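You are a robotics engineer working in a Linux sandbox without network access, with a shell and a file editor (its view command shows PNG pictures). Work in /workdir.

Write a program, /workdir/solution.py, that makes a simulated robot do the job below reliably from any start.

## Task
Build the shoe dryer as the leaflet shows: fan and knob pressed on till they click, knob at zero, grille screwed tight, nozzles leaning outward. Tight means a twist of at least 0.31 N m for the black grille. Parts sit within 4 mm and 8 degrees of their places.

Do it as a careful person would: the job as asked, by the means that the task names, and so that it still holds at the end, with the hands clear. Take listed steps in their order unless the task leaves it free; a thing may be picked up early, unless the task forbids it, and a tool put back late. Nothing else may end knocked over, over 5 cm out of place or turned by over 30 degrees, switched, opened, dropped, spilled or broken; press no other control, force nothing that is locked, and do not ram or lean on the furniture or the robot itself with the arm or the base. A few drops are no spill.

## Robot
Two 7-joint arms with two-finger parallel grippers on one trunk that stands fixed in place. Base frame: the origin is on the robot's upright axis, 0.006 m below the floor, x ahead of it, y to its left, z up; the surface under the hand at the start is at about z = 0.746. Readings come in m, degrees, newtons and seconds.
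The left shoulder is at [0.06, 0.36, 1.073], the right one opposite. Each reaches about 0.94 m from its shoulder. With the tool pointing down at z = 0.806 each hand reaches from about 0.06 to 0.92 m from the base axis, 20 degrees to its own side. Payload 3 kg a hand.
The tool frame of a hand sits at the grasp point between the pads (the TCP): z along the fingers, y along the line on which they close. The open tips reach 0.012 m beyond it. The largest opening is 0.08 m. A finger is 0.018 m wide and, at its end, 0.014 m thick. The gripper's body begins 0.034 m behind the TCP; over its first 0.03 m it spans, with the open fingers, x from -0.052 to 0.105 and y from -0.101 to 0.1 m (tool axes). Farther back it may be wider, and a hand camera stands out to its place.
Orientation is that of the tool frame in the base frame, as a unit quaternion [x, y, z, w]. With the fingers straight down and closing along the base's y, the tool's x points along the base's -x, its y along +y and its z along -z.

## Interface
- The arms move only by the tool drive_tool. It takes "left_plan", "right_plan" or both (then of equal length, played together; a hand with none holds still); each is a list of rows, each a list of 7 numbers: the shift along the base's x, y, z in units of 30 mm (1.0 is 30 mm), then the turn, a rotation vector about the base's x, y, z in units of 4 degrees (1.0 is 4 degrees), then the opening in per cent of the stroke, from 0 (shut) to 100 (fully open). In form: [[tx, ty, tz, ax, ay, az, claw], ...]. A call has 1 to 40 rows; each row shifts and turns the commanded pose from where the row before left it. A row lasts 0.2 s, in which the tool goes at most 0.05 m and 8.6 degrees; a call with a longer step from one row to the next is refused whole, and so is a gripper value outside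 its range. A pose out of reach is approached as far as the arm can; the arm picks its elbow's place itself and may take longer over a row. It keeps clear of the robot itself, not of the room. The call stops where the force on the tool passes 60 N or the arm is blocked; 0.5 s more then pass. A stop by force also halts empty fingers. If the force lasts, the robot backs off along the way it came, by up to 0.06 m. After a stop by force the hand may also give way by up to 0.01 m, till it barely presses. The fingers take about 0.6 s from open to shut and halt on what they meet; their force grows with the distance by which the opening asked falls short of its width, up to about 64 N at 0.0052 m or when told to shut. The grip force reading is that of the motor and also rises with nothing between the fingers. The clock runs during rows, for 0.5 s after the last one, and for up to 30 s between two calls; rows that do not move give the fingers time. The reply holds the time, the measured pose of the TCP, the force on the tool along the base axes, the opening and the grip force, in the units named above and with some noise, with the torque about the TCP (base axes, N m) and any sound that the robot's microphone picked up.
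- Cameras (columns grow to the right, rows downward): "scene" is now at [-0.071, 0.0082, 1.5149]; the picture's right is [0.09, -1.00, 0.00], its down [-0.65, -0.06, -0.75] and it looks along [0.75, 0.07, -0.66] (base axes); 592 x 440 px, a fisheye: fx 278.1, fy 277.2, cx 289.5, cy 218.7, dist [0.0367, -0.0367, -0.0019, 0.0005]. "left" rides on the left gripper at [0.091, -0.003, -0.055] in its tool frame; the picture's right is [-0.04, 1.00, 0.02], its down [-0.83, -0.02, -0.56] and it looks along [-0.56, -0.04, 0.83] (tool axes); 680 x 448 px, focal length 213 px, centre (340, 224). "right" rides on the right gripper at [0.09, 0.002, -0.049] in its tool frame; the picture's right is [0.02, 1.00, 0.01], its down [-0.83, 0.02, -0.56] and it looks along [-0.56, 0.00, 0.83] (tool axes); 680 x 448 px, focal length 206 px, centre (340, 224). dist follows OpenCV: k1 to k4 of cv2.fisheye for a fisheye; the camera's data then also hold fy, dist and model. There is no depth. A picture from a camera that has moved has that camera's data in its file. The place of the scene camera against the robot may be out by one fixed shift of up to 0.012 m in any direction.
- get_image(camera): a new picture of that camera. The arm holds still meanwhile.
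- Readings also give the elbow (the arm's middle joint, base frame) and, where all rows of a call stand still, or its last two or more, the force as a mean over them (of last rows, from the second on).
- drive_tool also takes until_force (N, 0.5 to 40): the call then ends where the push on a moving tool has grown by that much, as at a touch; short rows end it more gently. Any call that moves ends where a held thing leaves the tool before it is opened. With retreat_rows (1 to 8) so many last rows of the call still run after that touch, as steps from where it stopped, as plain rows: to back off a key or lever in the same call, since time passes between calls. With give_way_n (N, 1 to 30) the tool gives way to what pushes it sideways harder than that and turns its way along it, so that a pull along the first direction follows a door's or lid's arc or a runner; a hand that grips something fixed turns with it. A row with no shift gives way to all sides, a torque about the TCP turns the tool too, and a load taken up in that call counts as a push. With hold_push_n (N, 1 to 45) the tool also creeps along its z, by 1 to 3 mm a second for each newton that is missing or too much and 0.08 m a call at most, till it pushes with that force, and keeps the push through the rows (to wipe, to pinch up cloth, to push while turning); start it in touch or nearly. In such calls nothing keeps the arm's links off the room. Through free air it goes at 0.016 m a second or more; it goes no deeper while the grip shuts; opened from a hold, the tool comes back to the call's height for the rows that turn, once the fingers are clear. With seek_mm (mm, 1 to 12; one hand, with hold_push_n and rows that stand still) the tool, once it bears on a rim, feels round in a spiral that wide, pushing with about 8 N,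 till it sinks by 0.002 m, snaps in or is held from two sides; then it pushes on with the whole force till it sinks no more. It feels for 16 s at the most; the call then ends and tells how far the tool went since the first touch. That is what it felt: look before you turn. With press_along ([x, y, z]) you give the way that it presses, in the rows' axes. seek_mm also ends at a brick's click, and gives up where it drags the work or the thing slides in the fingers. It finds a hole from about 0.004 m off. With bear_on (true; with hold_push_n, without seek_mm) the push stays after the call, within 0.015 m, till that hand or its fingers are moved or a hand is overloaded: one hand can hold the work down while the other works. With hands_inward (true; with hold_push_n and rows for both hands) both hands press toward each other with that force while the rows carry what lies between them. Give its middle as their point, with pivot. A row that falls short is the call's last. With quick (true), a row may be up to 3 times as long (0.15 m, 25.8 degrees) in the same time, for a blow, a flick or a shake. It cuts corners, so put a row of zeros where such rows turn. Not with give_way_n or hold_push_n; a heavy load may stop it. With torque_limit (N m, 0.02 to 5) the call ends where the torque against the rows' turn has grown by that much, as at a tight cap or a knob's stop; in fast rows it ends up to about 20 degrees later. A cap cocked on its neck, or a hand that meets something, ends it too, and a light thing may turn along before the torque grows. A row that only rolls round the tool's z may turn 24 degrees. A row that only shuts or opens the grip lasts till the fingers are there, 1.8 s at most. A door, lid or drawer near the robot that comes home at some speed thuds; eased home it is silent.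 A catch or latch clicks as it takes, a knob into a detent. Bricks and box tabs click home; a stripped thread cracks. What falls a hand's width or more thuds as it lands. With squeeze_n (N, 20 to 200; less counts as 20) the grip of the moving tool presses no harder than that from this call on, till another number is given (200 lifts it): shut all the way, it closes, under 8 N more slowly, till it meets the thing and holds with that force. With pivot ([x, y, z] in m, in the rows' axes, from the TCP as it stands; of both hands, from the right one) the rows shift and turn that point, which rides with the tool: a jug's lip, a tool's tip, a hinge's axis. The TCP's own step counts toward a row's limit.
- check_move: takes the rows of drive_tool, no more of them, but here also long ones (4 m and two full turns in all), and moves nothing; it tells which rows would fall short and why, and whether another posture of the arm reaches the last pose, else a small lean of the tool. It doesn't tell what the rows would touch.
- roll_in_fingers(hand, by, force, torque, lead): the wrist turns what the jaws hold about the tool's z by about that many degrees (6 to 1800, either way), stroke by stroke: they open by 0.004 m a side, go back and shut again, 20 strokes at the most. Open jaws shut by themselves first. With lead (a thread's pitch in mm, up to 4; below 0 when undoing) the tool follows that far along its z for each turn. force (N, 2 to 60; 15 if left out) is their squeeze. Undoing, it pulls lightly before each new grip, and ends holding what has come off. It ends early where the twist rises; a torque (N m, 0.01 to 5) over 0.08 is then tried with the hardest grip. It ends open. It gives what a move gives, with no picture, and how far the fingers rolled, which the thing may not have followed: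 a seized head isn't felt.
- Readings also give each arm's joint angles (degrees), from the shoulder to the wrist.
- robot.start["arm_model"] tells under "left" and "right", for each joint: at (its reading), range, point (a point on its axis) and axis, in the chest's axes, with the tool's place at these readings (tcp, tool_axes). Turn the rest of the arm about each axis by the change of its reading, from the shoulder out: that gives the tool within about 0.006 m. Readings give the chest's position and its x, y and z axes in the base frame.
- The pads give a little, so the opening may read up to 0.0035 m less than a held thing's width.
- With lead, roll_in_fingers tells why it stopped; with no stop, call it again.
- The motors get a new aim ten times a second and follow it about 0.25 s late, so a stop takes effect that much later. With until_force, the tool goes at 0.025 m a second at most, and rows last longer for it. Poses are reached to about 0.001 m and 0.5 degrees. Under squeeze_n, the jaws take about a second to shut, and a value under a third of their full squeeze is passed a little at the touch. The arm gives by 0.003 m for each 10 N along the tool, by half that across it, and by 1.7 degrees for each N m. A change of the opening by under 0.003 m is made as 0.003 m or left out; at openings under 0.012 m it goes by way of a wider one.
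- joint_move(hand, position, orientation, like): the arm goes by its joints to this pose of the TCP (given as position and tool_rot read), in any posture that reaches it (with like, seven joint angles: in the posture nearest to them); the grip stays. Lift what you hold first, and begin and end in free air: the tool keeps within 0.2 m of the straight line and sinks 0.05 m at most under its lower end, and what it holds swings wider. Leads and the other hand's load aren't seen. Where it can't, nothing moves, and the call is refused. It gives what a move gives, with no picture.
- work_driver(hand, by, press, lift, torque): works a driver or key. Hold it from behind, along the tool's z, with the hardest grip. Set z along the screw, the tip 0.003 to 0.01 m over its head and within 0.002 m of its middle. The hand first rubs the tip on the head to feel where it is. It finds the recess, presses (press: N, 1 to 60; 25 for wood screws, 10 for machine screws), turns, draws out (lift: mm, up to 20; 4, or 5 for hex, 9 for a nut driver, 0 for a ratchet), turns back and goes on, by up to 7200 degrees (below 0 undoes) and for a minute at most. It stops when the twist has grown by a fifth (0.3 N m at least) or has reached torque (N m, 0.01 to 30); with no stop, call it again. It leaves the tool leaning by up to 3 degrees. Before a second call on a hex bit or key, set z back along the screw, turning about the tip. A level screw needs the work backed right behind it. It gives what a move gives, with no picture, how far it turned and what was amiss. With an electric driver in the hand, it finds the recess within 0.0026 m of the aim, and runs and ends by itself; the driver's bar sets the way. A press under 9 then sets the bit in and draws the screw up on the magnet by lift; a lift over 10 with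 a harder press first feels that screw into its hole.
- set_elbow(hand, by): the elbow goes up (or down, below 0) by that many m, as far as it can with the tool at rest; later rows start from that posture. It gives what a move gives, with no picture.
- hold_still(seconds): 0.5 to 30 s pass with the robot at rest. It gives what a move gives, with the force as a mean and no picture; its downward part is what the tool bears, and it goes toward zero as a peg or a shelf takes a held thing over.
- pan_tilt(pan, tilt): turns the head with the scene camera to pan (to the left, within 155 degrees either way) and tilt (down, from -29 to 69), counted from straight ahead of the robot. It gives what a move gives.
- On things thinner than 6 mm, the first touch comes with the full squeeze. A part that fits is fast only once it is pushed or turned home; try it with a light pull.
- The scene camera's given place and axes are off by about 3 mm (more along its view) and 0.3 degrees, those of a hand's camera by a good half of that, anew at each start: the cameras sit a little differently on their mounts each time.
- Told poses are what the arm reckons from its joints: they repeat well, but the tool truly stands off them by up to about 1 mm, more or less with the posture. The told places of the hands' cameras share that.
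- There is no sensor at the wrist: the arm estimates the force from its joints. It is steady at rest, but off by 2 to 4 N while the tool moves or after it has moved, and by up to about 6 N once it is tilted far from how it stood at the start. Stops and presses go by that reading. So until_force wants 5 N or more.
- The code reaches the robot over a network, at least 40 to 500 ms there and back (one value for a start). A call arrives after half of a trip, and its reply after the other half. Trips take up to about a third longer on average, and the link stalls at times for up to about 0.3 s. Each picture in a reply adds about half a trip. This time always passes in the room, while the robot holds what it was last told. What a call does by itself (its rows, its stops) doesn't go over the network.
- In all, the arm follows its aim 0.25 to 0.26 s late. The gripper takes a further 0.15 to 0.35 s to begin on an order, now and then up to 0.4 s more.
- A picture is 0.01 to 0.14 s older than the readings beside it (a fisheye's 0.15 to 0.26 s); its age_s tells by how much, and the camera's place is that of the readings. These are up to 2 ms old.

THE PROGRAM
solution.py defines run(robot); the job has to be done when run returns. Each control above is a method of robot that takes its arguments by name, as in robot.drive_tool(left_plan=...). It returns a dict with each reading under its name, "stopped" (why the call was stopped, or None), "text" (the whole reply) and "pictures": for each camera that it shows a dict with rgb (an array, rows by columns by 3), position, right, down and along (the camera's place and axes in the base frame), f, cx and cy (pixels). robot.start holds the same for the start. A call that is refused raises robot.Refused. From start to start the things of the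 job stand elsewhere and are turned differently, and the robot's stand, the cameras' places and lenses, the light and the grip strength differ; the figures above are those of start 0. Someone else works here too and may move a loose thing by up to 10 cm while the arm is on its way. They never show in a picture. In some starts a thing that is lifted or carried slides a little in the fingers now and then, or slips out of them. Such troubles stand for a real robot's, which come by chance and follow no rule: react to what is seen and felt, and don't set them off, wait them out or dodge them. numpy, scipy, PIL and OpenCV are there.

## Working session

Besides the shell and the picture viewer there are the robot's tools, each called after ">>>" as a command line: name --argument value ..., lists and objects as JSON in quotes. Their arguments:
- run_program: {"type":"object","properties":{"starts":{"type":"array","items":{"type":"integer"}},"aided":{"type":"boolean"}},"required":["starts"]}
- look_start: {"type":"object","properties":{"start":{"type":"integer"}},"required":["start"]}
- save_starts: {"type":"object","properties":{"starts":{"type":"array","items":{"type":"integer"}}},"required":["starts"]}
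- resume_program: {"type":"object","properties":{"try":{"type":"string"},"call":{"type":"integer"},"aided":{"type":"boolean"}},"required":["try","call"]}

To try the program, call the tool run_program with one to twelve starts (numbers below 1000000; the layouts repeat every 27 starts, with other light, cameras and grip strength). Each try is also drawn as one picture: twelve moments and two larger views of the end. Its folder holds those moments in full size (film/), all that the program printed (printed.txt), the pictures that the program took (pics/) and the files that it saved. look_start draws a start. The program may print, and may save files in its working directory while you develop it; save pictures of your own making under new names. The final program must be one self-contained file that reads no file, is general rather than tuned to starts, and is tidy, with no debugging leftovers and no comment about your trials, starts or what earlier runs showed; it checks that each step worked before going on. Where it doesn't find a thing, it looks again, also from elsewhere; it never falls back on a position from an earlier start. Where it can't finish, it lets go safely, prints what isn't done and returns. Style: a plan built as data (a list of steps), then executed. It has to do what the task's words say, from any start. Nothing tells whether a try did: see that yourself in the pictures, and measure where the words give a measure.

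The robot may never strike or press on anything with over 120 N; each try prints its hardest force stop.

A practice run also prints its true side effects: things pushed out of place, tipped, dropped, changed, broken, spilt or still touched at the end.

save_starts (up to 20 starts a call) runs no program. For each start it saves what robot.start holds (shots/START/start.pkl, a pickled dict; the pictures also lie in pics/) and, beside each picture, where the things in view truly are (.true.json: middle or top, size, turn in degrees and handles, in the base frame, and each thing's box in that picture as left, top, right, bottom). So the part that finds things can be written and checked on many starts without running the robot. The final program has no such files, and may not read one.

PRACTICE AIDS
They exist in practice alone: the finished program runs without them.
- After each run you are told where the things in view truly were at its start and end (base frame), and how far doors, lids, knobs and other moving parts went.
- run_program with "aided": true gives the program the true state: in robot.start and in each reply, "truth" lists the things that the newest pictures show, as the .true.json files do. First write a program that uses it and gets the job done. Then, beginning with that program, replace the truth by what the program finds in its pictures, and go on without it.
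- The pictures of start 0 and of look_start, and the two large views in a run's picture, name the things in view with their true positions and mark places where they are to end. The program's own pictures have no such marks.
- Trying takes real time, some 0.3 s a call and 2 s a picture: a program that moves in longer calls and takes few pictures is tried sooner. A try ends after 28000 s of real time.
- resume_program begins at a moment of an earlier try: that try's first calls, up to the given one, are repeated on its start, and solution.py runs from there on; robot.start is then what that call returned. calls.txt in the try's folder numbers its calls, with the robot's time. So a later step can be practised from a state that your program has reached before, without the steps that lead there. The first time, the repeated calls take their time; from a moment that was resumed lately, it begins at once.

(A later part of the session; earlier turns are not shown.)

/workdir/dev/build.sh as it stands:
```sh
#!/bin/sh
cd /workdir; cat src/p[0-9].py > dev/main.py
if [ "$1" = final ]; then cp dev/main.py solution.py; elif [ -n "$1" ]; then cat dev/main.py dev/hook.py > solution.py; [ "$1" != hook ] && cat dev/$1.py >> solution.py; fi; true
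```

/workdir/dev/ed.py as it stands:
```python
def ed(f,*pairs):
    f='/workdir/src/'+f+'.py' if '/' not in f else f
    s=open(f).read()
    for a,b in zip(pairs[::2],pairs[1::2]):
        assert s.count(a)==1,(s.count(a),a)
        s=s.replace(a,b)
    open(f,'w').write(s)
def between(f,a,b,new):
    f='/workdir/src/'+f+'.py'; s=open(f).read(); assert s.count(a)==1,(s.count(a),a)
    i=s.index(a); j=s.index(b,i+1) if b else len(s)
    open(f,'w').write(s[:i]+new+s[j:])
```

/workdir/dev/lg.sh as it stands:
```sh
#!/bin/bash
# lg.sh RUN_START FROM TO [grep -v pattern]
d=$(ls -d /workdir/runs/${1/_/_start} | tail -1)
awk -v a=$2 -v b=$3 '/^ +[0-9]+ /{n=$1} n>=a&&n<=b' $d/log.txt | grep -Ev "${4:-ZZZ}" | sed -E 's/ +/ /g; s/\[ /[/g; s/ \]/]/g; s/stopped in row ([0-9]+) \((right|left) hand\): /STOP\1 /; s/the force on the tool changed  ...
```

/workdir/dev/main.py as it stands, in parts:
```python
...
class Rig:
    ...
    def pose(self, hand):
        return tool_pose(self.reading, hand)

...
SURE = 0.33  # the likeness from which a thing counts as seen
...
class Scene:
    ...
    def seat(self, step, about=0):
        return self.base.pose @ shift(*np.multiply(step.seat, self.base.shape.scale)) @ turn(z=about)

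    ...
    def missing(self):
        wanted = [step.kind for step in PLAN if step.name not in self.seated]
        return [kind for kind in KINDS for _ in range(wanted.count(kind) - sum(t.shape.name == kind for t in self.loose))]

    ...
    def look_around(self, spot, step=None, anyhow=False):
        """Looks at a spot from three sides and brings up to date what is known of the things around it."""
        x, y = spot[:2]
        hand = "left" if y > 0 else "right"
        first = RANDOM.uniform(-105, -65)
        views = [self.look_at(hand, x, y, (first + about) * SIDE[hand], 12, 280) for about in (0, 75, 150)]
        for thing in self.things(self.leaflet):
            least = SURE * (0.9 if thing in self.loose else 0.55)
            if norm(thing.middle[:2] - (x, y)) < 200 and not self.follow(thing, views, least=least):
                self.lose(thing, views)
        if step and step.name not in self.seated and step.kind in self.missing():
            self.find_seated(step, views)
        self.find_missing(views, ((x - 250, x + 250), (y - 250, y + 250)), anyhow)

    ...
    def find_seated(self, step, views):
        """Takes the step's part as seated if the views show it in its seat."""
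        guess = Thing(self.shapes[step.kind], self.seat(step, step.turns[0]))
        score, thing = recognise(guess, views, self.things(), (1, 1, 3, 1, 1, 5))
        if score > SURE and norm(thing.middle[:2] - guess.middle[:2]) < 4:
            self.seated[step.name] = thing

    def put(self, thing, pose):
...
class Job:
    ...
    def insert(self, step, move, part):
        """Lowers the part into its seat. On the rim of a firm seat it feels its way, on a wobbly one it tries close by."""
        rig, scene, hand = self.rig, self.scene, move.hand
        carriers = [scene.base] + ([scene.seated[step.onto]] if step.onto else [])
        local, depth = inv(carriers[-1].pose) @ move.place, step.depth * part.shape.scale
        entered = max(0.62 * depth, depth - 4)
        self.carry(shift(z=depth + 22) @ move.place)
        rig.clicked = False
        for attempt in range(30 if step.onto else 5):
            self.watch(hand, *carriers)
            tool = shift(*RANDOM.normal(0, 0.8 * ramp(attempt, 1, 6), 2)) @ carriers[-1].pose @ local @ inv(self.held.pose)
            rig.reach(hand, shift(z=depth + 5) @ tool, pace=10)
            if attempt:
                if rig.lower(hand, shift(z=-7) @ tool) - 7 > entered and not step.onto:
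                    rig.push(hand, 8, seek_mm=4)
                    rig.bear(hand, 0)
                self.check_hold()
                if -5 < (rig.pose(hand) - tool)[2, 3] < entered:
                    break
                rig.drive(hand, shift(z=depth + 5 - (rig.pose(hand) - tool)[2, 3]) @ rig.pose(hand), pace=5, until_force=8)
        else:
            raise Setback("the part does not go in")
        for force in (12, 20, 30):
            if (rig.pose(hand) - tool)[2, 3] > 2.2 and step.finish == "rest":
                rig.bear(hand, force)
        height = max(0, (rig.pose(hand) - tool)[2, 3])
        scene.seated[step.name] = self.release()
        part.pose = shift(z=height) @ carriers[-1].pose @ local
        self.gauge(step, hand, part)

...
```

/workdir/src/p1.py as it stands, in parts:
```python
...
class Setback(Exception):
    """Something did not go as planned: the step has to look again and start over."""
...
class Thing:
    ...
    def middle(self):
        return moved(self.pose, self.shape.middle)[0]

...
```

```bash
cd /workdir; cat src/p2.py
```

```text
# -------------------------------------------------------------------------------------------------------- vision

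HANDS = ("left", "right")


def tool_pose(reading, hand):
    turned = Rotation.from_quat(reading[hand + "_tool_rot"]).as_rotvec(degrees=True)
    return frame([*np.multiply(reading[hand + "_position"], 1000), *turned])


def gripper_faces(opening):
    """The fingers and the gripper's body in the tool frame, a little oversize: what they hide from a camera."""
    finger = loft([oblong(-13, 13, 8, 29, -38), oblong(-12, 12, 12, 28, -20), oblong(-11, 11, 4, 18, -8),
                   oblong(-11, 11, 1.5, 18, -7), oblong(-11, 11, 1.5, 16, 14)]) + (0, opening / 2, 0)
    return np.concatenate([finger, finger * (-1, -1, 1), block(-21, 21, -102, 102, -70, -33)])


def ramp(value, start, end):
    return np.clip((value - start) / (end - start), 0, 1)


def closed(image, size):
    return cv2.morphologyEx(image, cv2.MORPH_CLOSE, np.ones((size, size)))


class View:
    """A picture of a hand camera. mounts holds for each camera how it truly sits against its told place."""

    def __init__(self, hand, picture, reading, mounts):
        self.hand, self.mounts, self.rgb = hand, mounts, np.asarray(picture["rgb"])
        axes = Rotation.from_matrix(np.transpose([picture[key] for key in ("right", "down", "along")]))
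        self.told = frame([*np.multiply(picture["position"], 1000), *axes.as_rotvec(degrees=True)])
        self.focus, self.centre = picture["f"], np.array([picture["cx"], picture["cy"]]) - 0.5
        self.light = cv2.GaussianBlur((self.rgb.astype(np.float32) / 255) ** 2.2, (0, 0), 0.6)
        self.tool, self.opening = tool_pose(reading, hand), reading[hand + "_gripper_width"] * 1000
        self.grippers = np.concatenate([moved(tool_pose(reading, h), gripper_faces(reading[h + "_gripper_width"] * 1000))
                                        for h in HANDS])

    @property
    def inward(self):
        """From the base frame to the camera's."""
        return inv(self.told @ self.mounts[self.hand])

    def pixel(self, points):
        return self.centre + self.focus * points[..., :2] / np.maximum(points[..., 2:], 0.1)

    def shows(self, points):
        return (abs(self.pixel(points) - self.centre) < self.centre - 4).all(-1) & (points[..., 2] > 15)

    def sample(self, image, points):
        column, row = np.moveaxis(np.clip(self.pixel(points) + 0.5, 0, 2 * self.centre).astype(int), -1, 0)
        return image[row, column]

    def visible(self, points, things):
        """Which of these points in the camera's frame neither the things nor the grippers hide."""
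        seen = self.shows(points)
        if seen.any():
            faces = moved(self.inward, np.concatenate([self.grippers] + [moved(t.pose, t.shape.faces) for t in things]))
            spots, corners = self.pixel(points[seen]), self.pixel(faces)
            faces = faces[((corners.max(1) >= spots.min(0)) & (corners.min(1) <= spots.max(0))).all(1)]
            cones = inv(faces[np.linalg.det(faces) < -1e-3]).astype(np.float32)
            rays = (points[seen] * (1 - 1.2 / norm(points[seen], axis=1, keepdims=True))).astype(np.float32)
            a, b, c = (rays @ cones[:, :, k].T for k in range(3))
            seen[seen] = ~((a > 0) & (b > 0) & (c > 0) & (a + b + c > 1)).any(1)
        return seen

    def covered(self, things):
        """The pixels that these things and the grippers take up."""
        mask = np.zeros(self.rgb.shape[:2], np.uint8)
        inward = self.inward
        for points in [*moved(inward, self.grippers), *(moved(inward @ t.pose, t.shape.corners) for t in things)]:
            if (points[:, 2] > 5).sum() > 2:
                cv2.fillConvexPoly(mask, cv2.convexHull(self.pixel(points[points[:, 2] > 5]).round().astype(np.int32)), 1)
        return cv2.dilate(mask, np.ones((3, 3))) > 0

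    @cached_property
    def grain(self):
        shade = np.log(self.light.mean(2) + 0.002)
        return np.clip(cv2.GaussianBlur(shade, (0, 0), 1) - cv2.GaussianBlur(shade, (0, 0), 2.5), -0.012, 0.012)

    @cached_property
    def colours(self):
        """How well each pixel has each colour, with the fingers as white and the wood as the measure of brightness."""
        image = np.log(cv2.GaussianBlur(self.rgb.astype(np.float32), (0, 0), 0.8) + 6)
        fingers = lattice(9, np.outer((-1, 1), self.opening / 2 + np.arange(17, 23)).ravel(), range(-28, -16))
        white = np.median(self.sample(image, moved(self.inward @ self.tool, fingers)), 0)
        red, green, blue = np.moveaxis(image - white, -1, 0)
        warm = red - blue
        wood = warm >= np.clip(0.12, *np.percentile(warm, (45, 85)))
        tint = max(0.12, np.median(warm[wood]))
        dark, pale = red - np.median(red[wood]), blue - np.median(blue[wood])
        plain = ramp(warm, 0.8 * tint + 0.02, 0.45 * tint + 0.02) * ramp(green - red, 0.25, 0.12)
        sunk = red - closed(red, 45)
        black = ramp(dark + 1.5 * sunk - 0.6 * plain, -0.7, -1.4) * ramp(green - red, 0.3, 0.15)
        printed = ramp(cv2.morphologyEx(green, cv2.MORPH_GRADIENT, np.ones((13, 13))), 0.2, 0.4)
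        reddish = red - green - 0.1 * (green - blue)
        return {"teal": ramp(green - red, 0.15, 0.35) * ramp(blue - green - 0.5 * (green - red), 0.05, -0.05),
                "blue": ramp(blue - green, 0.08, 0.18) * ramp(blue - red, 0.2, 0.35),
                "orange": ramp(reddish, 0.28, 0.45),
                "yellow": ramp(warm - tint, 0.25, 0.55) * ramp(reddish, 0.45, 0.3),
                "white": plain * ramp(pale, -0.3, 0.05),
                "paper": closed(plain * printed * ramp(pale, -0.1, 0.25), 21),
                "grey": plain * ramp(dark, -0.1, -0.35),
                "black": closed(black, 5)}


class Outline:
    """Points along the visible edges of a thing, and the edges that the picture has across each of them."""

    def __init__(self, thing, view, others, reach):
        shape, self.view = thing.shape, view
        pose = view.inward @ thing.pose
        ends = moved(pose, shape.edges)
        facing = np.einsum("ekj,ej->ek", shape.flanks @ pose[:3, :3].T, ends[:, 0]) < 0
        ends = ends[((facing[:, 0] != facing[:, 1]) | (shape.sharp & facing[:, 0])) & (ends[..., 2] > 15).all(1)]
        runs = view.pixel(ends[:, 1]) - view.pixel(ends[:, 0])
        lengths = np.clip(norm(runs, axis=1), 1e-9, 600)
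        marks = np.arange(1, lengths.sum() - 1, max(2.5, lengths.sum() / 1500))
        edge = np.searchsorted(np.cumsum(lengths), marks)
        left = ((np.cumsum(lengths)[edge] - marks) / lengths[edge])[:, None]
        points = ends[edge, 0] * left + ends[edge, 1] * (1 - left)
        seen = view.visible(points, [thing, *others])
        self.points, along = points[seen], runs[edge[seen]]
        if not len(self.points):
            return
        along /= norm(along, axis=1, keepdims=True)
        across = along[:, ::-1] * (1, -1)
        depth = self.points[:, 2:]
        self.slope = np.hstack([across, -(across * self.points[:, :2]).sum(1, keepdims=True) / depth]) * view.focus / depth
        self.zoom = view.focus / np.median(depth)
        self.reach = int(np.clip(reach * self.zoom + 3, 4, 40))
        steps = np.arange(-self.reach - 1, self.reach + 1.1, 0.5)
        lines = view.pixel(self.points)[:, None] + across[:, None] * steps[:, None]
        strips = [cv2.remap(view.light, (lines + k * along[:, None]).astype(np.float32), None, cv2.INTER_CUBIC,
                            borderMode=cv2.BORDER_REPLICATE) for k in (-1, 0, 1)]
        light = sum(strips) / 3
        rise = norm(light[:, 2:] - light[:, :-2], axis=2)
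        before, here, after = rise[:, :-2], rise[:, 1:-1], rise[:, 2:]
        peak = (here >= before) & (here > after)
        askew = norm(strips[2] - strips[0], axis=2)[:, 2:-2] / 2
        contrast = (here - askew) / (abs(light[:, 2:-2]).mean(2) + 0.004) ** 0.7
        self.strength = peak * np.sqrt(ramp(contrast, 0.03, 0.25))
        self.offset = steps[2:-2] + peak * 0.25 * (after - before) / np.maximum(2 * here - before - after, 1e-9)

    def motion(self, anchor):
        """Pixels that each point goes across its edge for each mm and degree of a change in the frame anchor."""
        to_anchor = inv(self.view.inward @ anchor)
        slope = self.slope @ to_anchor[:3, :3].T
        return np.hstack([slope, np.radians(np.cross(moved(to_anchor, self.points), slope))])

    def swelling(self, middle):
        """Pixels that each point goes across its edge as the thing grows about this middle."""
        return (self.slope * (self.points - moved(self.view.inward, middle))).sum(1, keepdims=True)

    def pull(self, expected, blur):
        """For each point, the weight of the picture's edges near the expected offset and their mean offset."""
        weights = self.strength * np.exp(-0.5 * ((self.offset - expected[:, None]) / blur) ** 2)
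        total = weights.sum(1) + 1e-9
        return total / (total + 0.3), (weights * self.offset).sum(1) / total

    def merit(self, expected, blur):
        """How much edge each column of expected offsets meets."""
        kernel = np.exp(-0.5 * (np.arange(-12, 13) / 2 / blur) ** 2)[None]
        response = np.minimum(cv2.filter2D(self.strength, -1, kernel, borderType=cv2.BORDER_CONSTANT), 1)
        response[:, [0, -1]] = 0
        index = np.clip(2 * (expected + self.reach) + 0.5, 0, response.shape[1] - 1).astype(int)
        return np.take_along_axis(response, index, 1).sum(0)


def outlines(thing, views, others, reach):
    found = [Outline(thing, view, others, reach) for view in views]
    return [outline for outline in found if len(outline.points) > 8]


def best_guess(lines, motions, spread):
    """The change within the spread that puts the outlines on the most edge, by a search that narrows down."""
    guesses, count = np.zeros((1, 6)), sum(map(len, motions))
    for width, brood, blur in ((1, 1500, 1.6), (0.4, 40, 1.3), (0.2, 30, 1), (0.08, 30, 0.7)):
        guesses = np.concatenate([guesses, np.repeat(guesses, brood, 0)])
        guesses[len(guesses) // (brood + 1):] += RANDOM.normal(0, width * spread, (len(guesses) // (brood + 1) * brood, 6))
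        merit = sum(line.merit(motion @ guesses.T, blur) for line, motion in zip(lines, motions)) / count
        guesses = guesses[np.argsort(0.002 * ((guesses / spread) ** 2).sum(1) - merit)[:12]]
    return guesses[0]


def least_squares(lines, motions, change, spread, prior, blurs):
    for blur in blurs:
        weights, offsets = np.hstack([line.pull(motion @ change, blur) for line, motion in zip(lines, motions)])
        rows = np.concatenate(motions)
        change = np.linalg.solve(rows.T * weights @ rows + np.diag(spread ** -2.0),
                                 rows.T @ (weights * offsets) + prior / spread ** 2)
    return change


def fit(thing, views, others, spread, anchor=None, search=True):
    """The thing with its edges laid on the pictures'. spread: how far it may be off, in the frame anchor."""
    anchor = shift(*thing.middle) if anchor is None else anchor
    spread, total = np.maximum(spread, 1e-3), np.zeros(6)
    fitted = Thing(thing.shape, thing.pose)
    for wide in (search, False):
        reach = 2.5 * (spread[:3].max() + np.radians(spread[3:].max()) * thing.shape.radius / 2)
        lines = outlines(fitted, views, others, reach if wide else 1)
        if not lines:
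            break
        motions = [line.motion(anchor) for line in lines]
        change = best_guess(lines, motions, spread) if wide else np.zeros(6)
        motions = [np.hstack([motion, line.swelling(fitted.middle)]) for line, motion in zip(lines, motions)]
        change = least_squares(lines, motions, np.append(change, 0), np.append(0.7 * spread, 0.3 / thing.shape.radius),
                               np.append(-total, 0), (1.2, 1, 0.8, 0.6, 0.5, 0.5))[:6]
        fitted.pose = anchor @ frame(change) @ inv(anchor) @ fitted.pose
        total += change
    return fitted


def likeness(thing, views, others, coloured=1):
    """From 0 to 1, how well the pictures show the thing; None where it is hidden. coloured: how much its colour counts."""
    lines = outlines(thing, views, others, 0)
    if sum(len(line.points) for line in lines) <= 0.3 * sum(len(line.points) for line in outlines(thing, views, [], 0)):
        return None
    edges = np.concatenate([(line.strength * np.exp(-line.offset ** 2 / max(1, line.zoom))).max(1) for line in lines])
    colour = [[0.5]]
    for view in (line.view for line in lines if coloured):
        points = moved(view.inward @ thing.pose, thing.shape.skin[:400])
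        colour.append(view.sample(view.colours[thing.shape.kind.colour], points[view.visible(points, [thing, *others])]))
    return edges.mean() * (1 - coloured * ramp(np.concatenate(colour).mean(), 0.5, 0.05))


def marking(thing, views, others):
    """How clearly the light and the dark marks of the thing are where they belong; 0 where they are hidden."""
    total = 0
    for view in views:
        pose = view.inward @ thing.pose
        points = moved(pose, np.array(thing.shape.kind.marks[:2]) * thing.shape.scale)
        seen = view.visible(points.reshape(-1, 3), [thing, *others]).reshape(2, -1)
        if seen.mean(1).min() > 0.5:
            light, dark = (np.log(view.sample(view.light[..., 1], p[s]) + 0.002).mean() for p, s in zip(points, seen))
            squarely = max(0, -pose[:3, 2] @ points[0, 0] / norm(points[0, 0]) - 0.2)
            total += (light - dark - 0.15) * squarely * min(1, (250 / points[0, 0, 2]) ** 2)
    return total


def ground_follows(part, before, after):
    """Whether the wood grain around the part's foot has moved with the camera from one view to the other."""
    ground = part.pose[:3, 3] * (1, 1, 0) + lattice(range(-60, 61), range(-60, 61), part.foot)
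    old, new = (moved(view.inward, ground) for view in (before, after))
    bare = cv2.erode(np.uint8(~before.covered([part])), np.ones((13, 13))) > 0
    telling = (before.shows(old) & before.shows(new) & before.sample(bare, old) & before.sample(bare, new)
               & (norm(before.pixel(old) - before.pixel(new), axis=1) > 2))
    if telling.sum() < 500:
        return False
    followed, stayed = (np.corrcoef(before.sample(before.grain, old[telling]), after.sample(after.grain, points[telling]))[0, 1]
                        for points in (old, new))
    return stayed < min(0.2, followed - 0.08)


def twins(thing, turns):
    return [thing] + [Thing(thing.shape, thing.pose @ thing.shape.about_middle(turn(*vector))) for vector in turns]


def as_marked(thing, views, others, bias):
    """The thing, turned so that its marks are where the pictures show them."""
    marks = thing.shape.kind.marks
    return max(twins(thing, marks[2]), key=lambda twin: marking(twin, views, others) + bias(twin)) if marks else thing


def calibrate(base, views, others):
    """The base with its true size and pose. Corrects the mounts of the cameras so that all views agree on it."""
    spread = np.array([3, 3, 3, 0.05, 0.05, 1, 0.03] + [2, 2, 3, 0.25, 0.25, 0.25] * 2)
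    mounts = views[0].mounts
    for blurs in ((2.5, 2.5, 2, 2, 1.5, 1.5), (1.5, 1.2, 1, 1, 0.8, 0.8), (0.7, 0.6, 0.5, 0.5)):
        lines, motions = outlines(base, views, others, 5), []
        for line in lines:
            motion = np.zeros((len(line.points), 19))
            motion[:, :7] = np.hstack([line.motion(base.pose), line.swelling(base.pose[:3, 3])])
            first = 7 + 6 * HANDS.index(line.view.hand)
            motion[:, first:first + 6] = -line.motion(inv(line.view.inward))
            motions.append(motion)
        level = np.degrees(np.cross((0, 0, 1), base.pose[2, :3]))
        prior = np.concatenate([np.zeros(3), level, [0], *(way(mounts[hand], np.eye(4)) for hand in HANDS)])
        change = least_squares(lines, motions, np.zeros(19), spread, prior, blurs)
        base = Thing(Shape("base", base.shape.scale * (1 + change[6])), base.pose @ frame(change[:6]))
        for hand, correction in zip(HANDS, change[7:].reshape(2, 6)):
            mounts[hand] = mounts[hand] @ frame(correction)
    return base


def sightings(shape, views, known, area, levels, tumbled=False):
    """Poses over the area and on one of the levels at which all views show the shape's colour, the best first."""
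    plain = ("white", "paper", "grey", "black")
    confusing = [t for t in known if t.shape.kind.colour in (plain if shape.kind.colour in plain else shape.kind.colour)]
    evidence = []
    for view in views:
        colour = view.colours[shape.kind.colour]
        weight = np.where(view.covered(known), colour, 1) * ~view.covered(confusing)
        weight[[0, -1]] = weight[:, [0, -1]] = 0
        evidence.append(np.dstack([colour * weight, weight]))

    def filled(points):
        total = sum(view.sample(image, moved(view.inward, points.reshape(-1, 3))) for view, image in zip(views, evidence))
        return ((total[:, 0] / (total[:, 1] + 0.5)) ** 3).reshape(points.shape[:-1])

    def dropped(poses, level):
        poses[:, 2, 3] = level - (poses[:, 2, :3] @ shape.corners.T).min(1)
        return poses, filled(moved(poses, shape.core)).mean(1) - filled(moved(poses, shape.halo)).mean(1)

    count, kept, brood = 1440, 24, 12
    seeds = lattice(*(np.arange(low, high, 7) for low, high in area), min(levels) + np.array([15, 40, 75]))
    chance = filled(seeds) ** 2 + 1e-12
    seeds = seeds[RANDOM.choice(len(seeds), count, p=chance / chance.sum())]
    rests = RANDOM.normal(0, 90, (count, 3)) if tumbled else np.resize(shape.kind.rests, (count, 3))
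    poses = shift(*seeds.T) @ turn(z=shape.kind.swing * RANDOM.uniform(-1, 1, count)) @ turn(*rests.T) @ shift(*-shape.middle)
    level = RANDOM.choice(levels, count)
    poses, merit = dropped(poses, level)
    best = merit.reshape(-1, kept).argmax(0) * kept + np.arange(kept)
    poses, level = poses[best], np.repeat(level[best], brood)
    for width in (1, 1, 0.7, 0.5, 0.35, 0.25, 0.15):
        spread = width * np.array([shape.radius / 7, shape.radius / 7, 0, 20 * tumbled, 20 * tumbled, 25])
        changes = RANDOM.normal(0, spread, (kept, brood, 6))
        changes[:, 0] = 0
        middles = shift(*moved(poses, shape.middle[None]).T).swapaxes(0, 1)
        poses, merit = dropped((middles @ frame(changes) @ inv(middles) @ poses[:, None]).reshape(-1, 4, 4), level)
        best = merit.reshape(kept, brood).argmax(1) + brood * np.arange(kept)
        poses, merit = poses[best], merit[best]
    found = []
    for k in np.argsort(-merit):
        body = moved(poses[k], shape.core)
        if merit[k] > max(0.03, 0.4 * merit.max()) and all(
                cKDTree(moved(t.pose, shape.skin[:1500])).query(body)[0].mean() > shape.radius / 12 for t in found):
            found.append(Thing(shape, poses[k]))
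    return found


def levelled(thing):
    """The thing tipped about its middle into the nearest way in which it rests on a table."""
    ups = turn(*np.transpose(thing.shape.kind.rests))[:, 2, :3] @ thing.pose[:3, :3].T
    up = max((*ups, *-ups), key=lambda axis: axis[2])
    tip = np.cross(up, (0, 0, 1))
    tip *= angle(up, np.eye(3)[2]) / (norm(tip) + 1e-12) * (up[2] > 0.98)
    return Thing(thing.shape, shift(*thing.middle) @ turn(*tip) @ shift(*-thing.middle) @ thing.pose)


def recognise(guess, views, others, spread):
    """The best fit near a guess, of all the turns in which the thing looks alike, and its likeness."""
    shape = guess.shape
    views = sorted((v for v in views if v.shows(moved(v.inward, guess.middle))[0]),
                   key=lambda v: norm(v.told[:3, 3] - guess.middle))[:5]
    others = [t for t in others if norm(t.middle - guess.middle) < t.shape.radius + shape.radius + 120]

    def best_of(things):
        return max(((likeness(thing, views, others) or 0, thing) for thing in things), key=lambda pair: pair[0])

    first = fit(guess, views, others, spread)
    thing = best_of([first] + [fit(twin, views, others, spread) for twin in twins(first, shape.kind.alike)])[1]
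    thing = as_marked(thing, views, others, lambda twin: 0.2 * twin.pose[2, 2])
    score, thing = best_of([thing, fit(thing, views, others, np.divide(spread, 2))])
    flat_score, flat = best_of([fit(levelled(thing), views, others, (1, 1, 1, 0, 0, 3), search=False)])
    tipped = norm(way(thing.pose, flat.pose)[3:5]) > 3.5 and score > flat_score + 0.04
    return (score, thing) if tipped else (max(score, flat_score), flat)
```

```bash
cd /workdir/dev; grep -n '!!\|== STEP first short\|ROUTE short' ../runs/023_start14/log.txt | head -30
```

```text
673:== STEP first short duct 0 call 469 t 626.6 cpu 56
674:  ROUTE short duct [ 731.7 -152.4  792.2] pick right g110 lean0 insert right g110 lean0
700:!! first short duct: the part has left the fingers
701:== STEP first short duct 1 call 489 t 653.9 cpu 57
715:  ROUTE short duct [706.  -67.7 792. ] pick right g109 lean5 insert right g109 lean5
1075:!! second low nozzle: the part does not go in
1116:== STEP first short duct 1 call 723 t 965.0 cpu 75
1117:  ROUTE short duct [722.5 -21.  828. ] pick right g806 lean54 insert right g806 lean55
1129:!! first short duct: the short duct is not where it was
1130:== STEP first short duct 2 call 733 t 991.4 cpu 83
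1153:  ROUTE short duct [ 756.6 -118.8  768.2] pick left g512 lean40 set_down left g512 lean50
1196:  ROUTE short duct [412.7 -74.9 784.6] pick left g110 lean0 insert left g110 lean0
1314:!! The shoe dryer is built.
1315:!! time 1148.5 cpu 91
```

```bash
cd /workdir/dev; W=170 ./lg.sh 023_14 469 502 | head -70; echo; W=170 ./lg.sh 023_14 590 612 | head -50
```

```text
 469 img left gauge/watch/look
 follow base 0.73 [0.1 0. 0. 0. 0. -0.] err [0.6 -1. 2.] yaw -0 tilt 0.1/0 
 follow nozzle 0.53 [0. 0.1 0.7 -0.3 -0.1 0.2] err [0.6 -1.5 1.2] yaw -1 tilt 0.3/0 
 gauge 0.7
== STEP first short duct 0 call 469 t 626.6 cpu 56
 ROUTE short duct [731.7 -152.4 792.2] pick right g110 lean0 insert right g110 lean0
 470 t629 L fly/travel/drive 4 [-117.5 18.6 63.] -> [600.4 249.3 1118.2] F [0.9 -1.5 -2.6] Tz -0.21 w54.6 E8
 471 t630 L fly/travel/drive 4 [-136.7 28. 11.5] -> [463.4 276.6 1129.4] F [0.7 -2.9 -1.9] Tz -0.07 w54.6 E60
 472 t632 L fly/travel/drive 4 [-123.7 33.3 -34.8] -> [340.3 310.1 1094.5] F [0.7 -1.6 -0.2] Tz 0.0 w54.6 E93
 473 t633 L fly/travel/raise_elbow set_e 1 [0 0 0] hand=left by=0.011183877508382694 -> [340.3 310.2 1095.] F [0.1 -1.5 -1.8] Tz 0.04 w54.6 E51
 474 t634 L travel/reach/drive 1 [-0.1 -0. -4.9] -> [340.3 310. 1090.5] F [0. -2.4 -1.3] Tz 0.06 w54.6 E51
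 475 t637 L approach/park/straighten joint 1 [0 0 0] hand=left position=[0.34, 0.31, 1.09] orientation=[0.0, 1.0, 0.0, 6.123233995736766e-17] like=[-10.124671655397805, -
 476 t639 R approach/travel/drive 3 [103.3 30.3 17.5] -> [442.4 -279.6 1107.3] F [1.9 1.7 -0.8] Tz 0.08 w46.8 E10
 477 t640 R approach/travel/drive 4 [119.7 41.8 -28.5] -> [562.2 -237.7 1078.3] F [0.1 1.3 -1.5] Tz 0.09 w46.8 E4
 478 t642 R approach/travel/drive 4 [104.5 46.1 -83.] -> [667.1 -192.4 996.6] F [-0.6 0. 0.2] Tz 0.05 w46.8 E9
 479 t644 R approach/travel/drive 4 [64.6 39.5 -117.7] -> [732.1 -153.3 879.6] F [1.3 0.1 -0.6] Tz -0.06 w46.8 E12
 480 t645 R travel/reach/drive 1 [-0.1 0.2 -12.6] -> [731.4 -151.7 865.9] F [-0.8 1.7 -0.9] Tz 0.08 w46.8 E12
 481 img right approach/watch/look
 follow short duct 0.55 [0.6 -0.3 -0.1 0. 0.1 0.5] err [0.3 -0.7 0.1] yaw 0 tilt 0.1/0 
 482 t647 R approach/reach/drive 1 [0.7 -0.5 -17.1] -> [732.3 -152.1 848.5] F [1.1 1.9 -1.9] Tz 0.13 w46.8 E12
 483 t649 R approach/lower/drive 8 [-0. -0.2 -35.3] until_force=6 -> [732.6 -152.4 813.4] F [0.2 0.2 1.1] Tz 0.27 w46.8 E13
 short -0.0
 484 img right approach/watch/look
 follow short duct 0.47 [0.3 0.1 -0.3 0. -0. -0.1] err [0.6 -0.6 -0.2] yaw 0 tilt 0.1/0 
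 485 t651 R take_hold/close_on/grip 1 [0. 0. 0.] -> [732.6 -152.4 813.6] F [0.1 0. 1.] Tz 0.27 w36.9 E13
 486 img right pick/watch/look
 held short duct 0.48 0.51 [-0. 0.2 0. 0. -0. -0.] err [0.7 -0.4 -0.2] yaw 0 tilt 0.1/0
 487 t652 R pick/reach/drive 3 [0.2 0.2 16.1] -> [732.7 -152.3 829.3] F [1. 2.7 -2.5] Tz -0.02 w36.9 E12
 488 img right pick/watch/look
 held short duct 0.45 0.46 [-0.1 -0.2 -0. 0. 0. -0.] err [0.8 -0.5 -0.5] yaw 0 tilt 0.1/0
 489 t654 R carry/travel/drive 11 [-47.7 164.9 269.] -> [732.5 -151.8 953.7] F [-0.3 0.7 -2.2] Tz 0.17 w0.0 E10 STOP4 the held thing left the tool; the commanded pose is 
!! first short duct: the part has left the fingers
== STEP first short duct 1 call 489 t 653.9 cpu 57
 490 t656 R fly/travel/drive 8 [-2.9 -29.1 37.] -> [729.3 -181.1 991.5] F [1.4 1.4 -1.] Tz -0.07 w80.0 E30
 491 t658 R fly/travel/drive 8 [-5. -28.7 28.4] -> [724.3 -209.4 1019.5] F [1.4 1.8 -1.7] Tz 0.05 w80.0 E45
 492 img right look_around/look_at/look
 493 t661 R fly/travel/drive 10 [-49.8 50.4 -0.] -> [674.7 -159.7 1019.5] F [2.3 0.6 -1.6] Tz 0.01 w80.0 E16
 494 img right look_around/look_at/look
 495 t663 R fly/travel/drive 5 [21.5 33.5 -0.] -> [696.2 -125.9 1020.] F [0.1 0.4 -2.1] Tz 0.07 w80.0 E13
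 496 t665 R fly/travel/drive 5 [14.3 27.8 -0.2] -> [710.9 -98.5 1019.1] F [1.1 -1.7 -0.4] Tz 0.13 w80.0 E3
 497 img right look_around/look_at/look
 follow short duct 0.63 [-0.2 -1. 1.9 0. 0. -0.3] err [0. -0.7 -0.] yaw 1 tilt 0.1/0 
 follow cartridge 0.89 [0. -0. 0.1 -0. 0. -0.] err [-0.4 -0.3 0.1] yaw -0 tilt 0.5/0 
 follow long duct 0.74 [-0.3 0.7 -0. -0.1 0. 0.3] err [0.1 -1. -0.5] yaw 0 tilt 0.1/0 
 follow nozzle 0.53 [-0.3 0.7 0.6 0.7 -0.3 0.1] err [-0.5 -0.9 0.5] yaw -1 tilt 0.8/0 
== STEP second short duct 0 call 497 t 664.9 cpu 57
 ROUTE short duct [706. -67.7 792.] pick right g109 lean5 insert right g109 lean5
 498 t668 R approach/travel/drive 9 [-0.1 21.1 40.5] -> [710.8 -77.2 1059.7] F [0.6 -0.1 -0.1] Tz -0.04 w45.9 E21
 499 t671 R approach/travel/drive 9 [-4.5 9.4 -53.3] -> [705.7 -67.8 1005.8] F [1.7 1.7 -1.7] Tz 0.24 w45.9 E53
 500 t672 R travel/reach/drive 5 [0.1 0. -140.5] -> [706.1 -67.6 865.8] F [1.1 1.8 1.] Tz 0.08 w45.9 E63
 501 img right approach/watch/look
 follow short duct 0.64 [0.5 0.9 -0.1 -0.1 -0.1 -0.8] err [0.5 0.3 -0.1] yaw -0 tilt 0.0/0 
 502 t674 R approach/reach/drive 1 [0.4 1. -17.1] -> [706.5 -66.3 848.5] F [0.6 1.5 -0.7] Tz 0.13 w45.9 E63

 590 t790 R carry/travel/drive 4 [50.5 36.2 0.1] -> [573.4 204.8 993.7] F [0.3 0.7 -1.9] Tz -0.06 w44.3 E61
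 591 t791 R travel/reach/drive 1 [-0.2 0.2 -17.] -> [572.4 205.3 977.5] F [1.2 2. -1.] Tz -0.05 w44.3 E64
 592 img right insert/watch/look
 held nozzle 0.63 0.72 [-0.2 -0.2 0. 0. -0. -0.] err [0.5 -0.4 0.1] yaw -0 tilt 0.0/0
 follow base 0.59 [0.2 2.9 0. -0. -0. 0.2] err [0.3 1.3 1.7] yaw -0 tilt 0.1/0 
 follow short duct None [0. 0. 0. 0. 0. 0.] err [-21.9 166.8 -0.6] yaw 46 tilt 0.0/0 
 593 t792 R insert/reach/drive 2 [-0.3 2.5 -17.2] -> [571.5 208.1 959.4] F [1.2 -0.1 0.5] Tz 0.1 w44.3 E65
 594 img right insert/watch/look
 held nozzle 0.66 0.67 [-0. 0.5 0. 0. 0. 0.] err [0.1 -0.7 -0.] yaw -0 tilt 0.1/0
 follow base 0.58 [-0.3 -0.1 -0. 0. -0. -0.] err [0. 1.2 1.7] yaw -0 tilt 0.1/0 
 follow short duct None [0. 0. 0. 0. 0. 0.] err [-22.2 166.8 -0.6] yaw 46 tilt 0.0/0 
 595 t794 R insert/lower/drive 7 [0.4 -0.1 -31.3] until_force=6 -> [572.9 208. 927.8] F [1.4 0.6 0.7] Tz 0.17 w44.3 E71
 short -0.6
 596 t796 R insert/drive 7 [0.4 0.1 31.5] until_force=8 -> [574.1 207.5 960.1] F [1.9 0.8 -2.8] Tz 0.03 w44.3 E66
 597 img right insert/watch/look
 held nozzle 0.64 0.68 [-0.1 -0.2 0. 0. -0. 0.1] err [-0.1 -0.1 0.7] yaw -0 tilt 0.1/0
 follow base 0.55 [0.2 0.3 0. 0. -0. -0.] err [0.2 1.5 1.7] yaw -0 tilt 0.1/0 
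 follow short duct None [0. 0. 0. 0. 0. 0.] err [-22. 167.1 -0.6] yaw 46 tilt 0.0/0 
 598 t798 R insert/reach/drive 1 [-0.9 0.2 -0.1] -> [572.8 208. 959.6] F [2.2 1.3 -2.1] Tz 0.12 w44.3 E66
 599 t800 R insert/lower/drive 7 [-0.1 0. -31.3] until_force=6 -> [572.5 208.1 927.6] F [1.8 1.1 -0.9] Tz 0.25 w44.3 E68
 short -0.8
 600 t802 R insert/drive 7 [0.1 -0. 31.6] until_force=8 -> [572.6 208.1 959.4] F [0.8 0.5 -2.6] Tz -0.04 w44.3 E64
 601 img right insert/watch/look
 held nozzle 0.66 0.7 [-0.1 0.2 0. 0. -0. 0.] err [0.2 -0.5 -0.1] yaw -1 tilt 0.1/0
 follow base 0.56 [-0.2 -0.1 -0. 0. -0. -0.] err [0.1 1.4 1.7] yaw -0 tilt 0.1/0 
 follow short duct None [0. 0. 0. 0. 0. 0.] err [-22.2 167. -0.6] yaw 46 tilt 0.0/0 
 602 t804 R insert/lower/drive 7 [0.1 -0. -31.3] until_force=6 -> [572.7 208.1 928.3] F [0.4 -0.4 0.4] Tz 0.32 w44.3 E70
 short -0.1
 603 t806 R insert/drive 7 [0.1 0. 31.4] until_force=8 -> [572.4 207.9 959.8] F [2. 1.5 -1.3] Tz -0.19 w44.3 E66
 604 img right insert/watch/look
 held nozzle 0.66 0.69 [-0.1 -0.4 0. 0. -0. -0.] err [0.4 -0.5 0.3] yaw -1 tilt 0.1/0
 follow base 0.56 [-0. 0.1 -0. 0. -0. -0.] err [0. 1.5 1.7] yaw -0 tilt 0.1/0 
 follow short duct None [0. 0. 0. 0. 0. 0.] err [-22.2 167.2 -0.6] yaw 46 tilt 0.0/0 
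 605 t808 R insert/lower/drive 7 [-0.7 -0.3 -31.4] until_force=6 -> [572.3 208.5 927.8] F [0.5 2.2 0.7] Tz 0.13 w44.3 E68
 short -0.6
 606 t810 R insert/drive 7 [0.3 0.5 31.5] until_force=8 -> [571.9 208.4 959.7] F [0.7 1. -3.1] Tz -0.03 w44.3 E64
 607 img right insert/watch/look
 held nozzle 0.67 0.7 [-0. 0.2 0. 0. -0. 0.] err [-0.3 -0. 0.2] yaw -1 tilt 0.1/0
 follow base 0.55 [-0. -0. -0. 0. -0. 0.] err [0. 1.5 1.7] yaw -0 tilt 0.1/0 
 follow short duct None [0. 0. 0. 0. 0. 0.] err [-22.2 167.1 -0.6] yaw 46 tilt 0.0/0 
 608 t811 R insert/reach/drive 1 [-0.2 -1.3 0.] -> [571.8 207.7 959.8] F [2.1 1.7 -3.1] Tz -0.05 w44.3 E65
 609 t813 R insert/lower/drive 7 [0. -0.1 -31.4] until_force=6 -> [571.3 207.7 928.1] F [-0.2 2. 0.6] Tz 0.25 w44.3 E70
 short -0.3
 610 t815 R insert/drive 7 [-0.5 0.4 31.4] until_force=8 -> [571. 207.8 959.7] F [1.4 -0.1 -2.9] Tz -0.06 w44.3 E66
 611 img right insert/watch/look
 held nozzle 0.69 0.71 [0.1 -0.3 0.1 0. 0. -0.] err [0.1 0.3 0.1] yaw -1 tilt 0.2/0
 follow base 0.56 [0.2 -0. -0. 0. -0. -0.] err [0.2 1.5 1.7] yaw -0 tilt 0.1/0 
 follow short duct None [0. 0. 0. 0. 0. 0.] err [-22. 167.1 -0.6] yaw 46 tilt 0.0/0 
 612 t816 R insert/reach/drive 1 [1.2 0. 0.1] -> [572.2 207.6 959.2] F [0.9 1.5 -3.1] Tz -0.05 w44.3 E66
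```

```bash
cd /workdir/dev; python3 - <<'E'
from ed import *
ed('p4','''        if step and step.name not in self.seated and step.kind in self.missing():
            self.find_seated(step, views)
''','''        if step and step.kind in self.missing() and norm(self.seat(step)[:2, 3] - (x, y)) < 140:
            self.find_seated(step, views)
''','''        if score > SURE and norm(thing.middle[:2] - guess.middle[:2]) < 4:
            self.seated[step.name] = thing
''','''        if score > SURE and norm(thing.middle[:2] - guess.middle[:2]) < 4:
            self.seated.setdefault(step.name, thing)
''','''                if -5 < (rig.pose(hand) - tool)[2, 3] < entered:
                    break
''','''                if (rig.pose(hand) - tool)[2, 3] < -5:
                    raise Setback("the part meets no seat")
                if (rig.pose(hand) - tool)[2, 3] < entered:
                    break
''')
E
./build.sh hook; cat ../src/p3.py
```

```text
# ------------------------------------------------------------------------------------------------------ the arms

SIDE = {"left": 1, "right": -1}
OTHER = {"left": "right", "right": "left"}
DOWN = turn(y=180)
UPPER_ARM, FOREARM, WRIST = (82.5, 0, 316), (-82.5, 0, 384), (-88, 0, 207)
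# Joints 1, 2, 4, 5, 6 and 7, all counted right-handed; joint 3 stays at zero. The limits keep clear of singular postures.
LIMITS = {"left": np.array([(-95, -60, 36, -150, 15, -112), (95, 92, 165, 150, 165, 202)]),
          "right": np.array([(-95, -60, 36, -150, 15, -202), (95, 92, 165, 150, 165, 112)])}
# Boxes in the tool frame: a finger from its pad outward; the body, the camera and the wrist.
FINGER = np.array([((-9, 0, -7), (9, 14, 12)), ((-10, 3, -20), (10, 20, -7)), ((-11, 9, -34), (11, 27, -18))])
BODY = np.array([((-21, -101, -60), (21, 101, -34)), ((-31, -102, -100), (31, 102, -55)),
                 ((-52, -17, -78), (-21, 17, -35)), ((21, -10, -100), (76, 10, -48)), ((76, -22, -85), (106, 22, -39)),
                 ((-46, -46, -260), (46, 46, -100))])


def shoulder(hand):
    return np.array([60, 360 * SIDE[hand], 1073])


def parked(hand, home):
    """Where a hand waits while the other one works on a base that stands at home."""
    return shift(340, SIDE[hand] * (310 + max(0, SIDE[hand] * home[1, 3])), 1090) @ DOWN


def links(hand, joints):
    """The frames of the elbow, the wrist and the tool."""
    q = np.moveaxis(joints, -1, 0)
    elbow = shift(*shoulder(hand)) @ turn(z=q[0]) @ turn(y=q[1]) @ shift(*UPPER_ARM)
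    wrist = elbow @ turn(y=q[2]) @ shift(*FOREARM)
    return elbow, wrist, wrist @ turn(z=q[3]) @ turn(y=q[4]) @ shift(*WRIST) @ turn(z=q[5])


def posture(hand, poses):
    """Joint angles that bring the tool to these poses, or as near as may be, and the strain: infinite out of reach."""
    upper, fore, along = norm(UPPER_ARM), norm(FOREARM), poses[..., :3, 2]
    upper_slant, fore_slant = (np.arctan2(link[0], link[2]) for link in (UPPER_ARM, FOREARM))
    low, high = LIMITS[hand]
    flange = poses[..., :3, 3] - WRIST[2] * along - shoulder(hand)
    wrist = flange * 0.87
    for _ in range(12):
        span = norm(wrist, axis=-1)
        bend = np.arccos(np.clip((span ** 2 - upper ** 2 - fore ** 2) / (2 * upper * fore), -1, 0.99))
        swing = np.arctan2(wrist[..., 1], wrist[..., 0])
        lift = np.arccos(wrist[..., 2] / span) - np.arctan2(fore * np.sin(bend), upper + fore * np.cos(bend))
        pitch = lift + bend - fore_slant
        forearm = np.stack([np.sin(pitch) * np.cos(swing), np.sin(pitch) * np.sin(swing), np.cos(pitch)], -1)
        aside = forearm - (forearm * along).sum(-1, keepdims=True) * along
        miss = flange + WRIST[0] * aside / (norm(aside, axis=-1, keepdims=True) + 1e-9) - wrist
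        wrist = wrist + 0.8 * miss
    hinge = np.stack([-np.sin(swing), np.cos(swing), 0 * swing], -1)
    rest = np.stack([np.cross(hinge, forearm), hinge, forearm], -2) @ poses[..., :3, :3]
    joints = np.degrees(np.stack([swing, lift - upper_slant, bend + upper_slant - fore_slant,
                                  np.arctan2(rest[..., 1, 2], rest[..., 0, 2]), np.arccos(np.clip(rest[..., 2, 2], -1, 1)),
                                  np.arctan2(rest[..., 2, 1], -rest[..., 2, 0])], -1))
    middle = (low + high) / 2
    joints = (joints - middle + 180) % 360 - 180 + middle
    room = np.minimum(joints - low, high - joints)
    strain = (ramp(room, 25, 0) ** 2).sum(-1) + 0.002 * abs(joints[..., 5]) + 0.003 * abs(joints[..., 3])
    return joints, np.where((room.min(-1) > 0) & (norm(miss, axis=-1) < 1), strain, np.inf)


def box_points(boxes, spacing):
    points = []
    for low, high in boxes:
        grid = lattice(*(np.linspace(a, b, int(np.ceil((b - a) / spacing)) + 1) for a, b in zip(low, high)))
        points.append(grid[((grid == low) | (grid == high)).sum(1) > 1])
    return np.concatenate(points)


FINGER_POINTS, BODY_POINTS = box_points(FINGER, 10), box_points(BODY, 22)


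def finger_points(opening):
    one = FINGER_POINTS + np.multiply.outer(opening, (0, 0.5, 0))[..., None, :]
    return np.concatenate([one, one * (1, -1, 1)], -2)


def raised(tool, height):
    """The tool so much higher, by the way that leaves alone what is between its open pads."""
    up = (0, 0, 1) - tool[..., :3, 1] * tool[..., 2:3, 1]
    return shift(*(height * up / np.maximum(up[..., 2:], 0.5)).T) @ tool


def gaps_to_gripper(points, opening):
    """How near points in the tool frame come to the fingers and to the rest of the gripper."""
    def gap(boxes, spots):
        return np.min([np.maximum(low - spots, spots - high).max(-1).min(-1) for low, high in boxes], 0)

    folded = points.copy()
    folded[..., 1] = abs(points[..., 1]) - opening / 2
    return gap(FINGER, folded), gap(BODY, points)


class Terrain:
    """The height of the table and of the things on it, as maps widened by several margins."""
    CORNER, CELL, SIZE = np.array([0, -900]), 2, (700, 1000)

    def __init__(self, things, table, bumps=(), home=np.eye(4)):
        self.home = home
        heights = np.full(self.SIZE, table, np.float32)
        for points in [*(moved(thing.pose, thing.shape.skin) for thing in things), *bumps]:
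            np.maximum.at(heights, self.cells(points), points[:, 2])
        self.maps = {margin: cv2.dilate(heights, cv2.getStructuringElement(cv2.MORPH_ELLIPSE, (margin + 1,) * 2))
                     for margin in (2, 6, 12, 24)}
        self.maps[60] = cv2.dilate(self.maps[24], np.ones((31, 31)))

    def cells(self, points):
        return tuple(np.clip(((points[..., k] - self.CORNER[k]) / self.CELL).astype(int), 0, self.SIZE[k] - 1) for k in (0, 1))

    def headroom(self, points, margin):
        return (points[..., 2] - self.maps[margin][self.cells(points)]).min(-1)

    def arm_headroom(self, hand, joints):
        elbow, wrist, _ = (link[..., None, :3, 3] for link in links(hand, joints))
        return self.headroom(wrist + np.linspace(0, 1, 9)[:, None] * (elbow - wrist), 60) - 65

    def has_room(self, hand, joints):
        """Whether the wrist keeps off the other hand and within the table's width, beyond which the room is not known."""
        _, wrist, tool = links(hand, joints)
        points = np.stack([link[..., :3, 3] for link in (wrist, tool @ shift(z=-WRIST[2]))], -2)
        apart = norm(points - parked(OTHER[hand], self.home)[:3, 3] - (0, 0, 70), axis=-1)
        return ((abs(moved(inv(self.home), points)[..., 1]) < 640) & (apart > 200)).all(-1)

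    def cost(self, hand, poses, openings):
        """How awkward it is for the hand to stand at these poses with open fingers; infinite where it can't."""
        joints, cost = posture(hand, poses)
        for some in np.array_split(np.flatnonzero(cost < np.inf), len(poses) // 2000 + 1):
            if len(some):
                fingers, body = (np.hstack([moved(poses[some], points), moved(raised(poses[some], 25), points[..., ::3, :])])
                                 for points in (finger_points(openings[some]), BODY_POINTS))
                free = ((self.headroom(fingers, 2) > 0.5) & (self.headroom(body, 6) > 3)
                        & (self.arm_headroom(hand, joints[some]) > 0) & self.has_room(hand, joints[some]))
                tight = (1.5 * ramp(self.headroom(fingers, 6), 2, 0) + 0.5 * ramp(self.headroom(fingers, 12), 2, 0)
                         + ramp(self.headroom(body, 12), 12, 3) + 0.5 * ramp(self.headroom(body, 24), 15, 3))
                cost[some] += np.where(free, tight + 3 * abs(poses[some, 2, 1]), np.inf)
        return cost

    def path(self, hand, start, goal, points):
        """Tool poses along which the joints go evenly, lifted to carry the points of the tool frame over everything."""
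        first, last = posture(hand, np.array([start, goal]))[0]
        joints = np.linspace(first, last, int(max(abs(last - first) / (2, 2, 2, 5, 5, 8))) + 2)
        poses = links(hand, joints)[2]
        poses[0], poses[-1] = start, goal
        height = poses[:, 2, 3]
        lack = np.maximum(25 - self.headroom(moved(poses, points), 24), 10 - self.arm_headroom(hand, joints))
        needed = cv2.dilate(height + np.maximum(lack, 0), np.ones((3, 1)))[:, 0]
        needed = np.minimum(np.maximum.accumulate(needed), np.maximum.accumulate(needed[::-1])[::-1])
        return within_reach(hand, shift(z=needed - height) @ poses)


def within_reach(hand, poses):
    """The poses, drawn in toward the shoulder where the arm is too short."""
    return links(hand, posture(hand, poses)[0])[2]


# ---------------------------------------------------------------------------------------------- grips and routes

class Grips:
    """All the ways to hold a shape: the tool's pose in the shape's frame, the width held and how poor a hold it is."""
    SLACK = 9

    def __init__(self, shape):
        found = []
        for place, width, beyond, turns, poorness in shape.kind.holds:
            for vector, tilt in product(turns, range(-170, 190, 10 if len(turns) > 2 else 5)):
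                pose = shift(*np.multiply(place, shape.scale)) @ turn(*vector) @ turn(y=180 + tilt) @ shift(z=beyond - 12)
                fingers, body = gaps_to_gripper(moved(inv(pose), shape.skin[:1500]), width * shape.scale + 3)
                if fingers > -1 and body > 3:
                    lean = angle(pose[:3, 2], DOWN[:3, 2])
                    found.append((pose, width * shape.scale, poorness, (lean / 40) ** 2 + lean / 20 + max(0, pose[2, 0])))
        self.poses, self.widths, self.poorness, self.askew = map(np.array, zip(*found))
        self.openings = self.widths + self.SLACK
        self.shape, self.clashes = shape, {}

    def costs(self, places, terrain, allowed):
        """The cost of each grip for each hand with the shape at each of these poses, where allowed(hand, tools)."""
        tools = np.asarray(places)[:, None] @ self.poses
        costs = np.full((len(places), 2, len(self.poses)), np.inf)
        for k, hand in enumerate(HANDS):
            place, grip = np.nonzero(allowed(hand, tools))
            costs[place, k, grip] = terrain.cost(hand, tools[place, grip], self.openings[grip])
        return costs

    def clash(self, taken):
        """For each grip, how much it is in the way of the other hand at the grip taken."""
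        if taken not in self.clashes:
            others = inv(self.poses[taken]) @ self.poses
            tips, knuckles = gaps_to_gripper(moved(others, finger_points(self.openings)), self.openings[taken])
            bodies = np.min([knuckles, *gaps_to_gripper(moved(others, BODY_POINTS), self.openings[taken])], 0)
            self.clashes[taken] = np.where((tips > 6) & (bodies > 15), ramp(tips, 20, 6) + 2 * ramp(bodies, 45, 15), np.inf)
        return self.clashes[taken]


def from_above(hand, tools):
    return (tools[..., 2, 2] < -0.25) & (abs(tools[..., 2, 1]) < 0.7)


def from_own_side(hand, tools):
    return (SIDE[hand] * tools[..., 1, 2] < -0.35) & (tools[..., 2, 2] < 0.1) & (tools[..., 0, 2] > -0.3)


@dataclass(frozen=True)
class Move:
    action: str        # pick, set_down, hand_over, insert or draw
    hand: str
    grip: int
    place: np.ndarray  # the part's pose


class Router:
    """Works back from a part's seats to the cheapest chain of moves that brings a loose part there."""

    def __init__(self, grips, action, seats, terrain):
        self.grips, self.terrain = grips, terrain
        costs = grips.costs(seats, terrain, from_above) + grips.askew + grips.poorness
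        self.cost = costs.min(0)
        self.chain = {(h, g): [Move(action, HANDS[h], g, seats[s])] for (h, g), s in np.ndenumerate(costs.argmin(0))}

    def by_table(self, places, costs):
        """Yields the cost and the chain for each grip from which the part can be set down and picked anew."""
        onward = (costs + self.cost).reshape(len(places), -1).min(1)
        total = costs + onward[:, None, None] + 0.3 * self.grips.askew + 4
        for (h, g), p in np.ndenumerate(total.argmin(0)):
            yield h, g, total[p, h, g], [Move("set_down", HANDS[h], g, places[p])]

    def by_air(self, places, costs):
        """Yields the cost and the chain for each grip from which the other hand can take the part."""
        for taker, hand in enumerate(HANDS):
            onward = costs[:, taker] + self.cost[taker]
            for taken in np.argsort(onward.min(0))[:40]:
                total = costs[:, 1 - taker] + onward[:, taken, None] + self.grips.clash(taken) + 5
                for g in np.flatnonzero(total.min(0) < np.inf):
                    p = total[:, g].argmin()
                    yield 1 - taker, g, total[p, g], [Move("hand_over", hand, taken, places[p]), *self.chain[taker, taken]]

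    def extend(self, table, air):
        """Allows one more change of grip, at the given places and costs on the table and in the air."""
        for h, g, cost, chain in [*self.by_table(*table), *self.by_air(*air)]:
            if cost + self.grips.poorness[g] < self.cost[h, g]:
                self.cost[h, g], self.chain[h, g] = cost + self.grips.poorness[g], chain

    def route(self, parts, picks, on_table, in_air):
        """The part to take, of those with the costs picks, and its moves; None where there is no way."""
        stations = None
        for limit in (6, 14, np.inf):
            total = picks + self.cost
            if total.min() < limit:
                p, h, g = np.unravel_index(total.argmin(), total.shape)
                return parts[p], [Move("pick", HANDS[h], g, parts[p].pose), *self.chain[h, g]]
            stations = stations or [(places, self.grips.costs(places, self.terrain, allowed))
                                    for places, allowed in ((on_table, from_above), (in_air, from_own_side))]
            self.extend(*stations)
        return None
```

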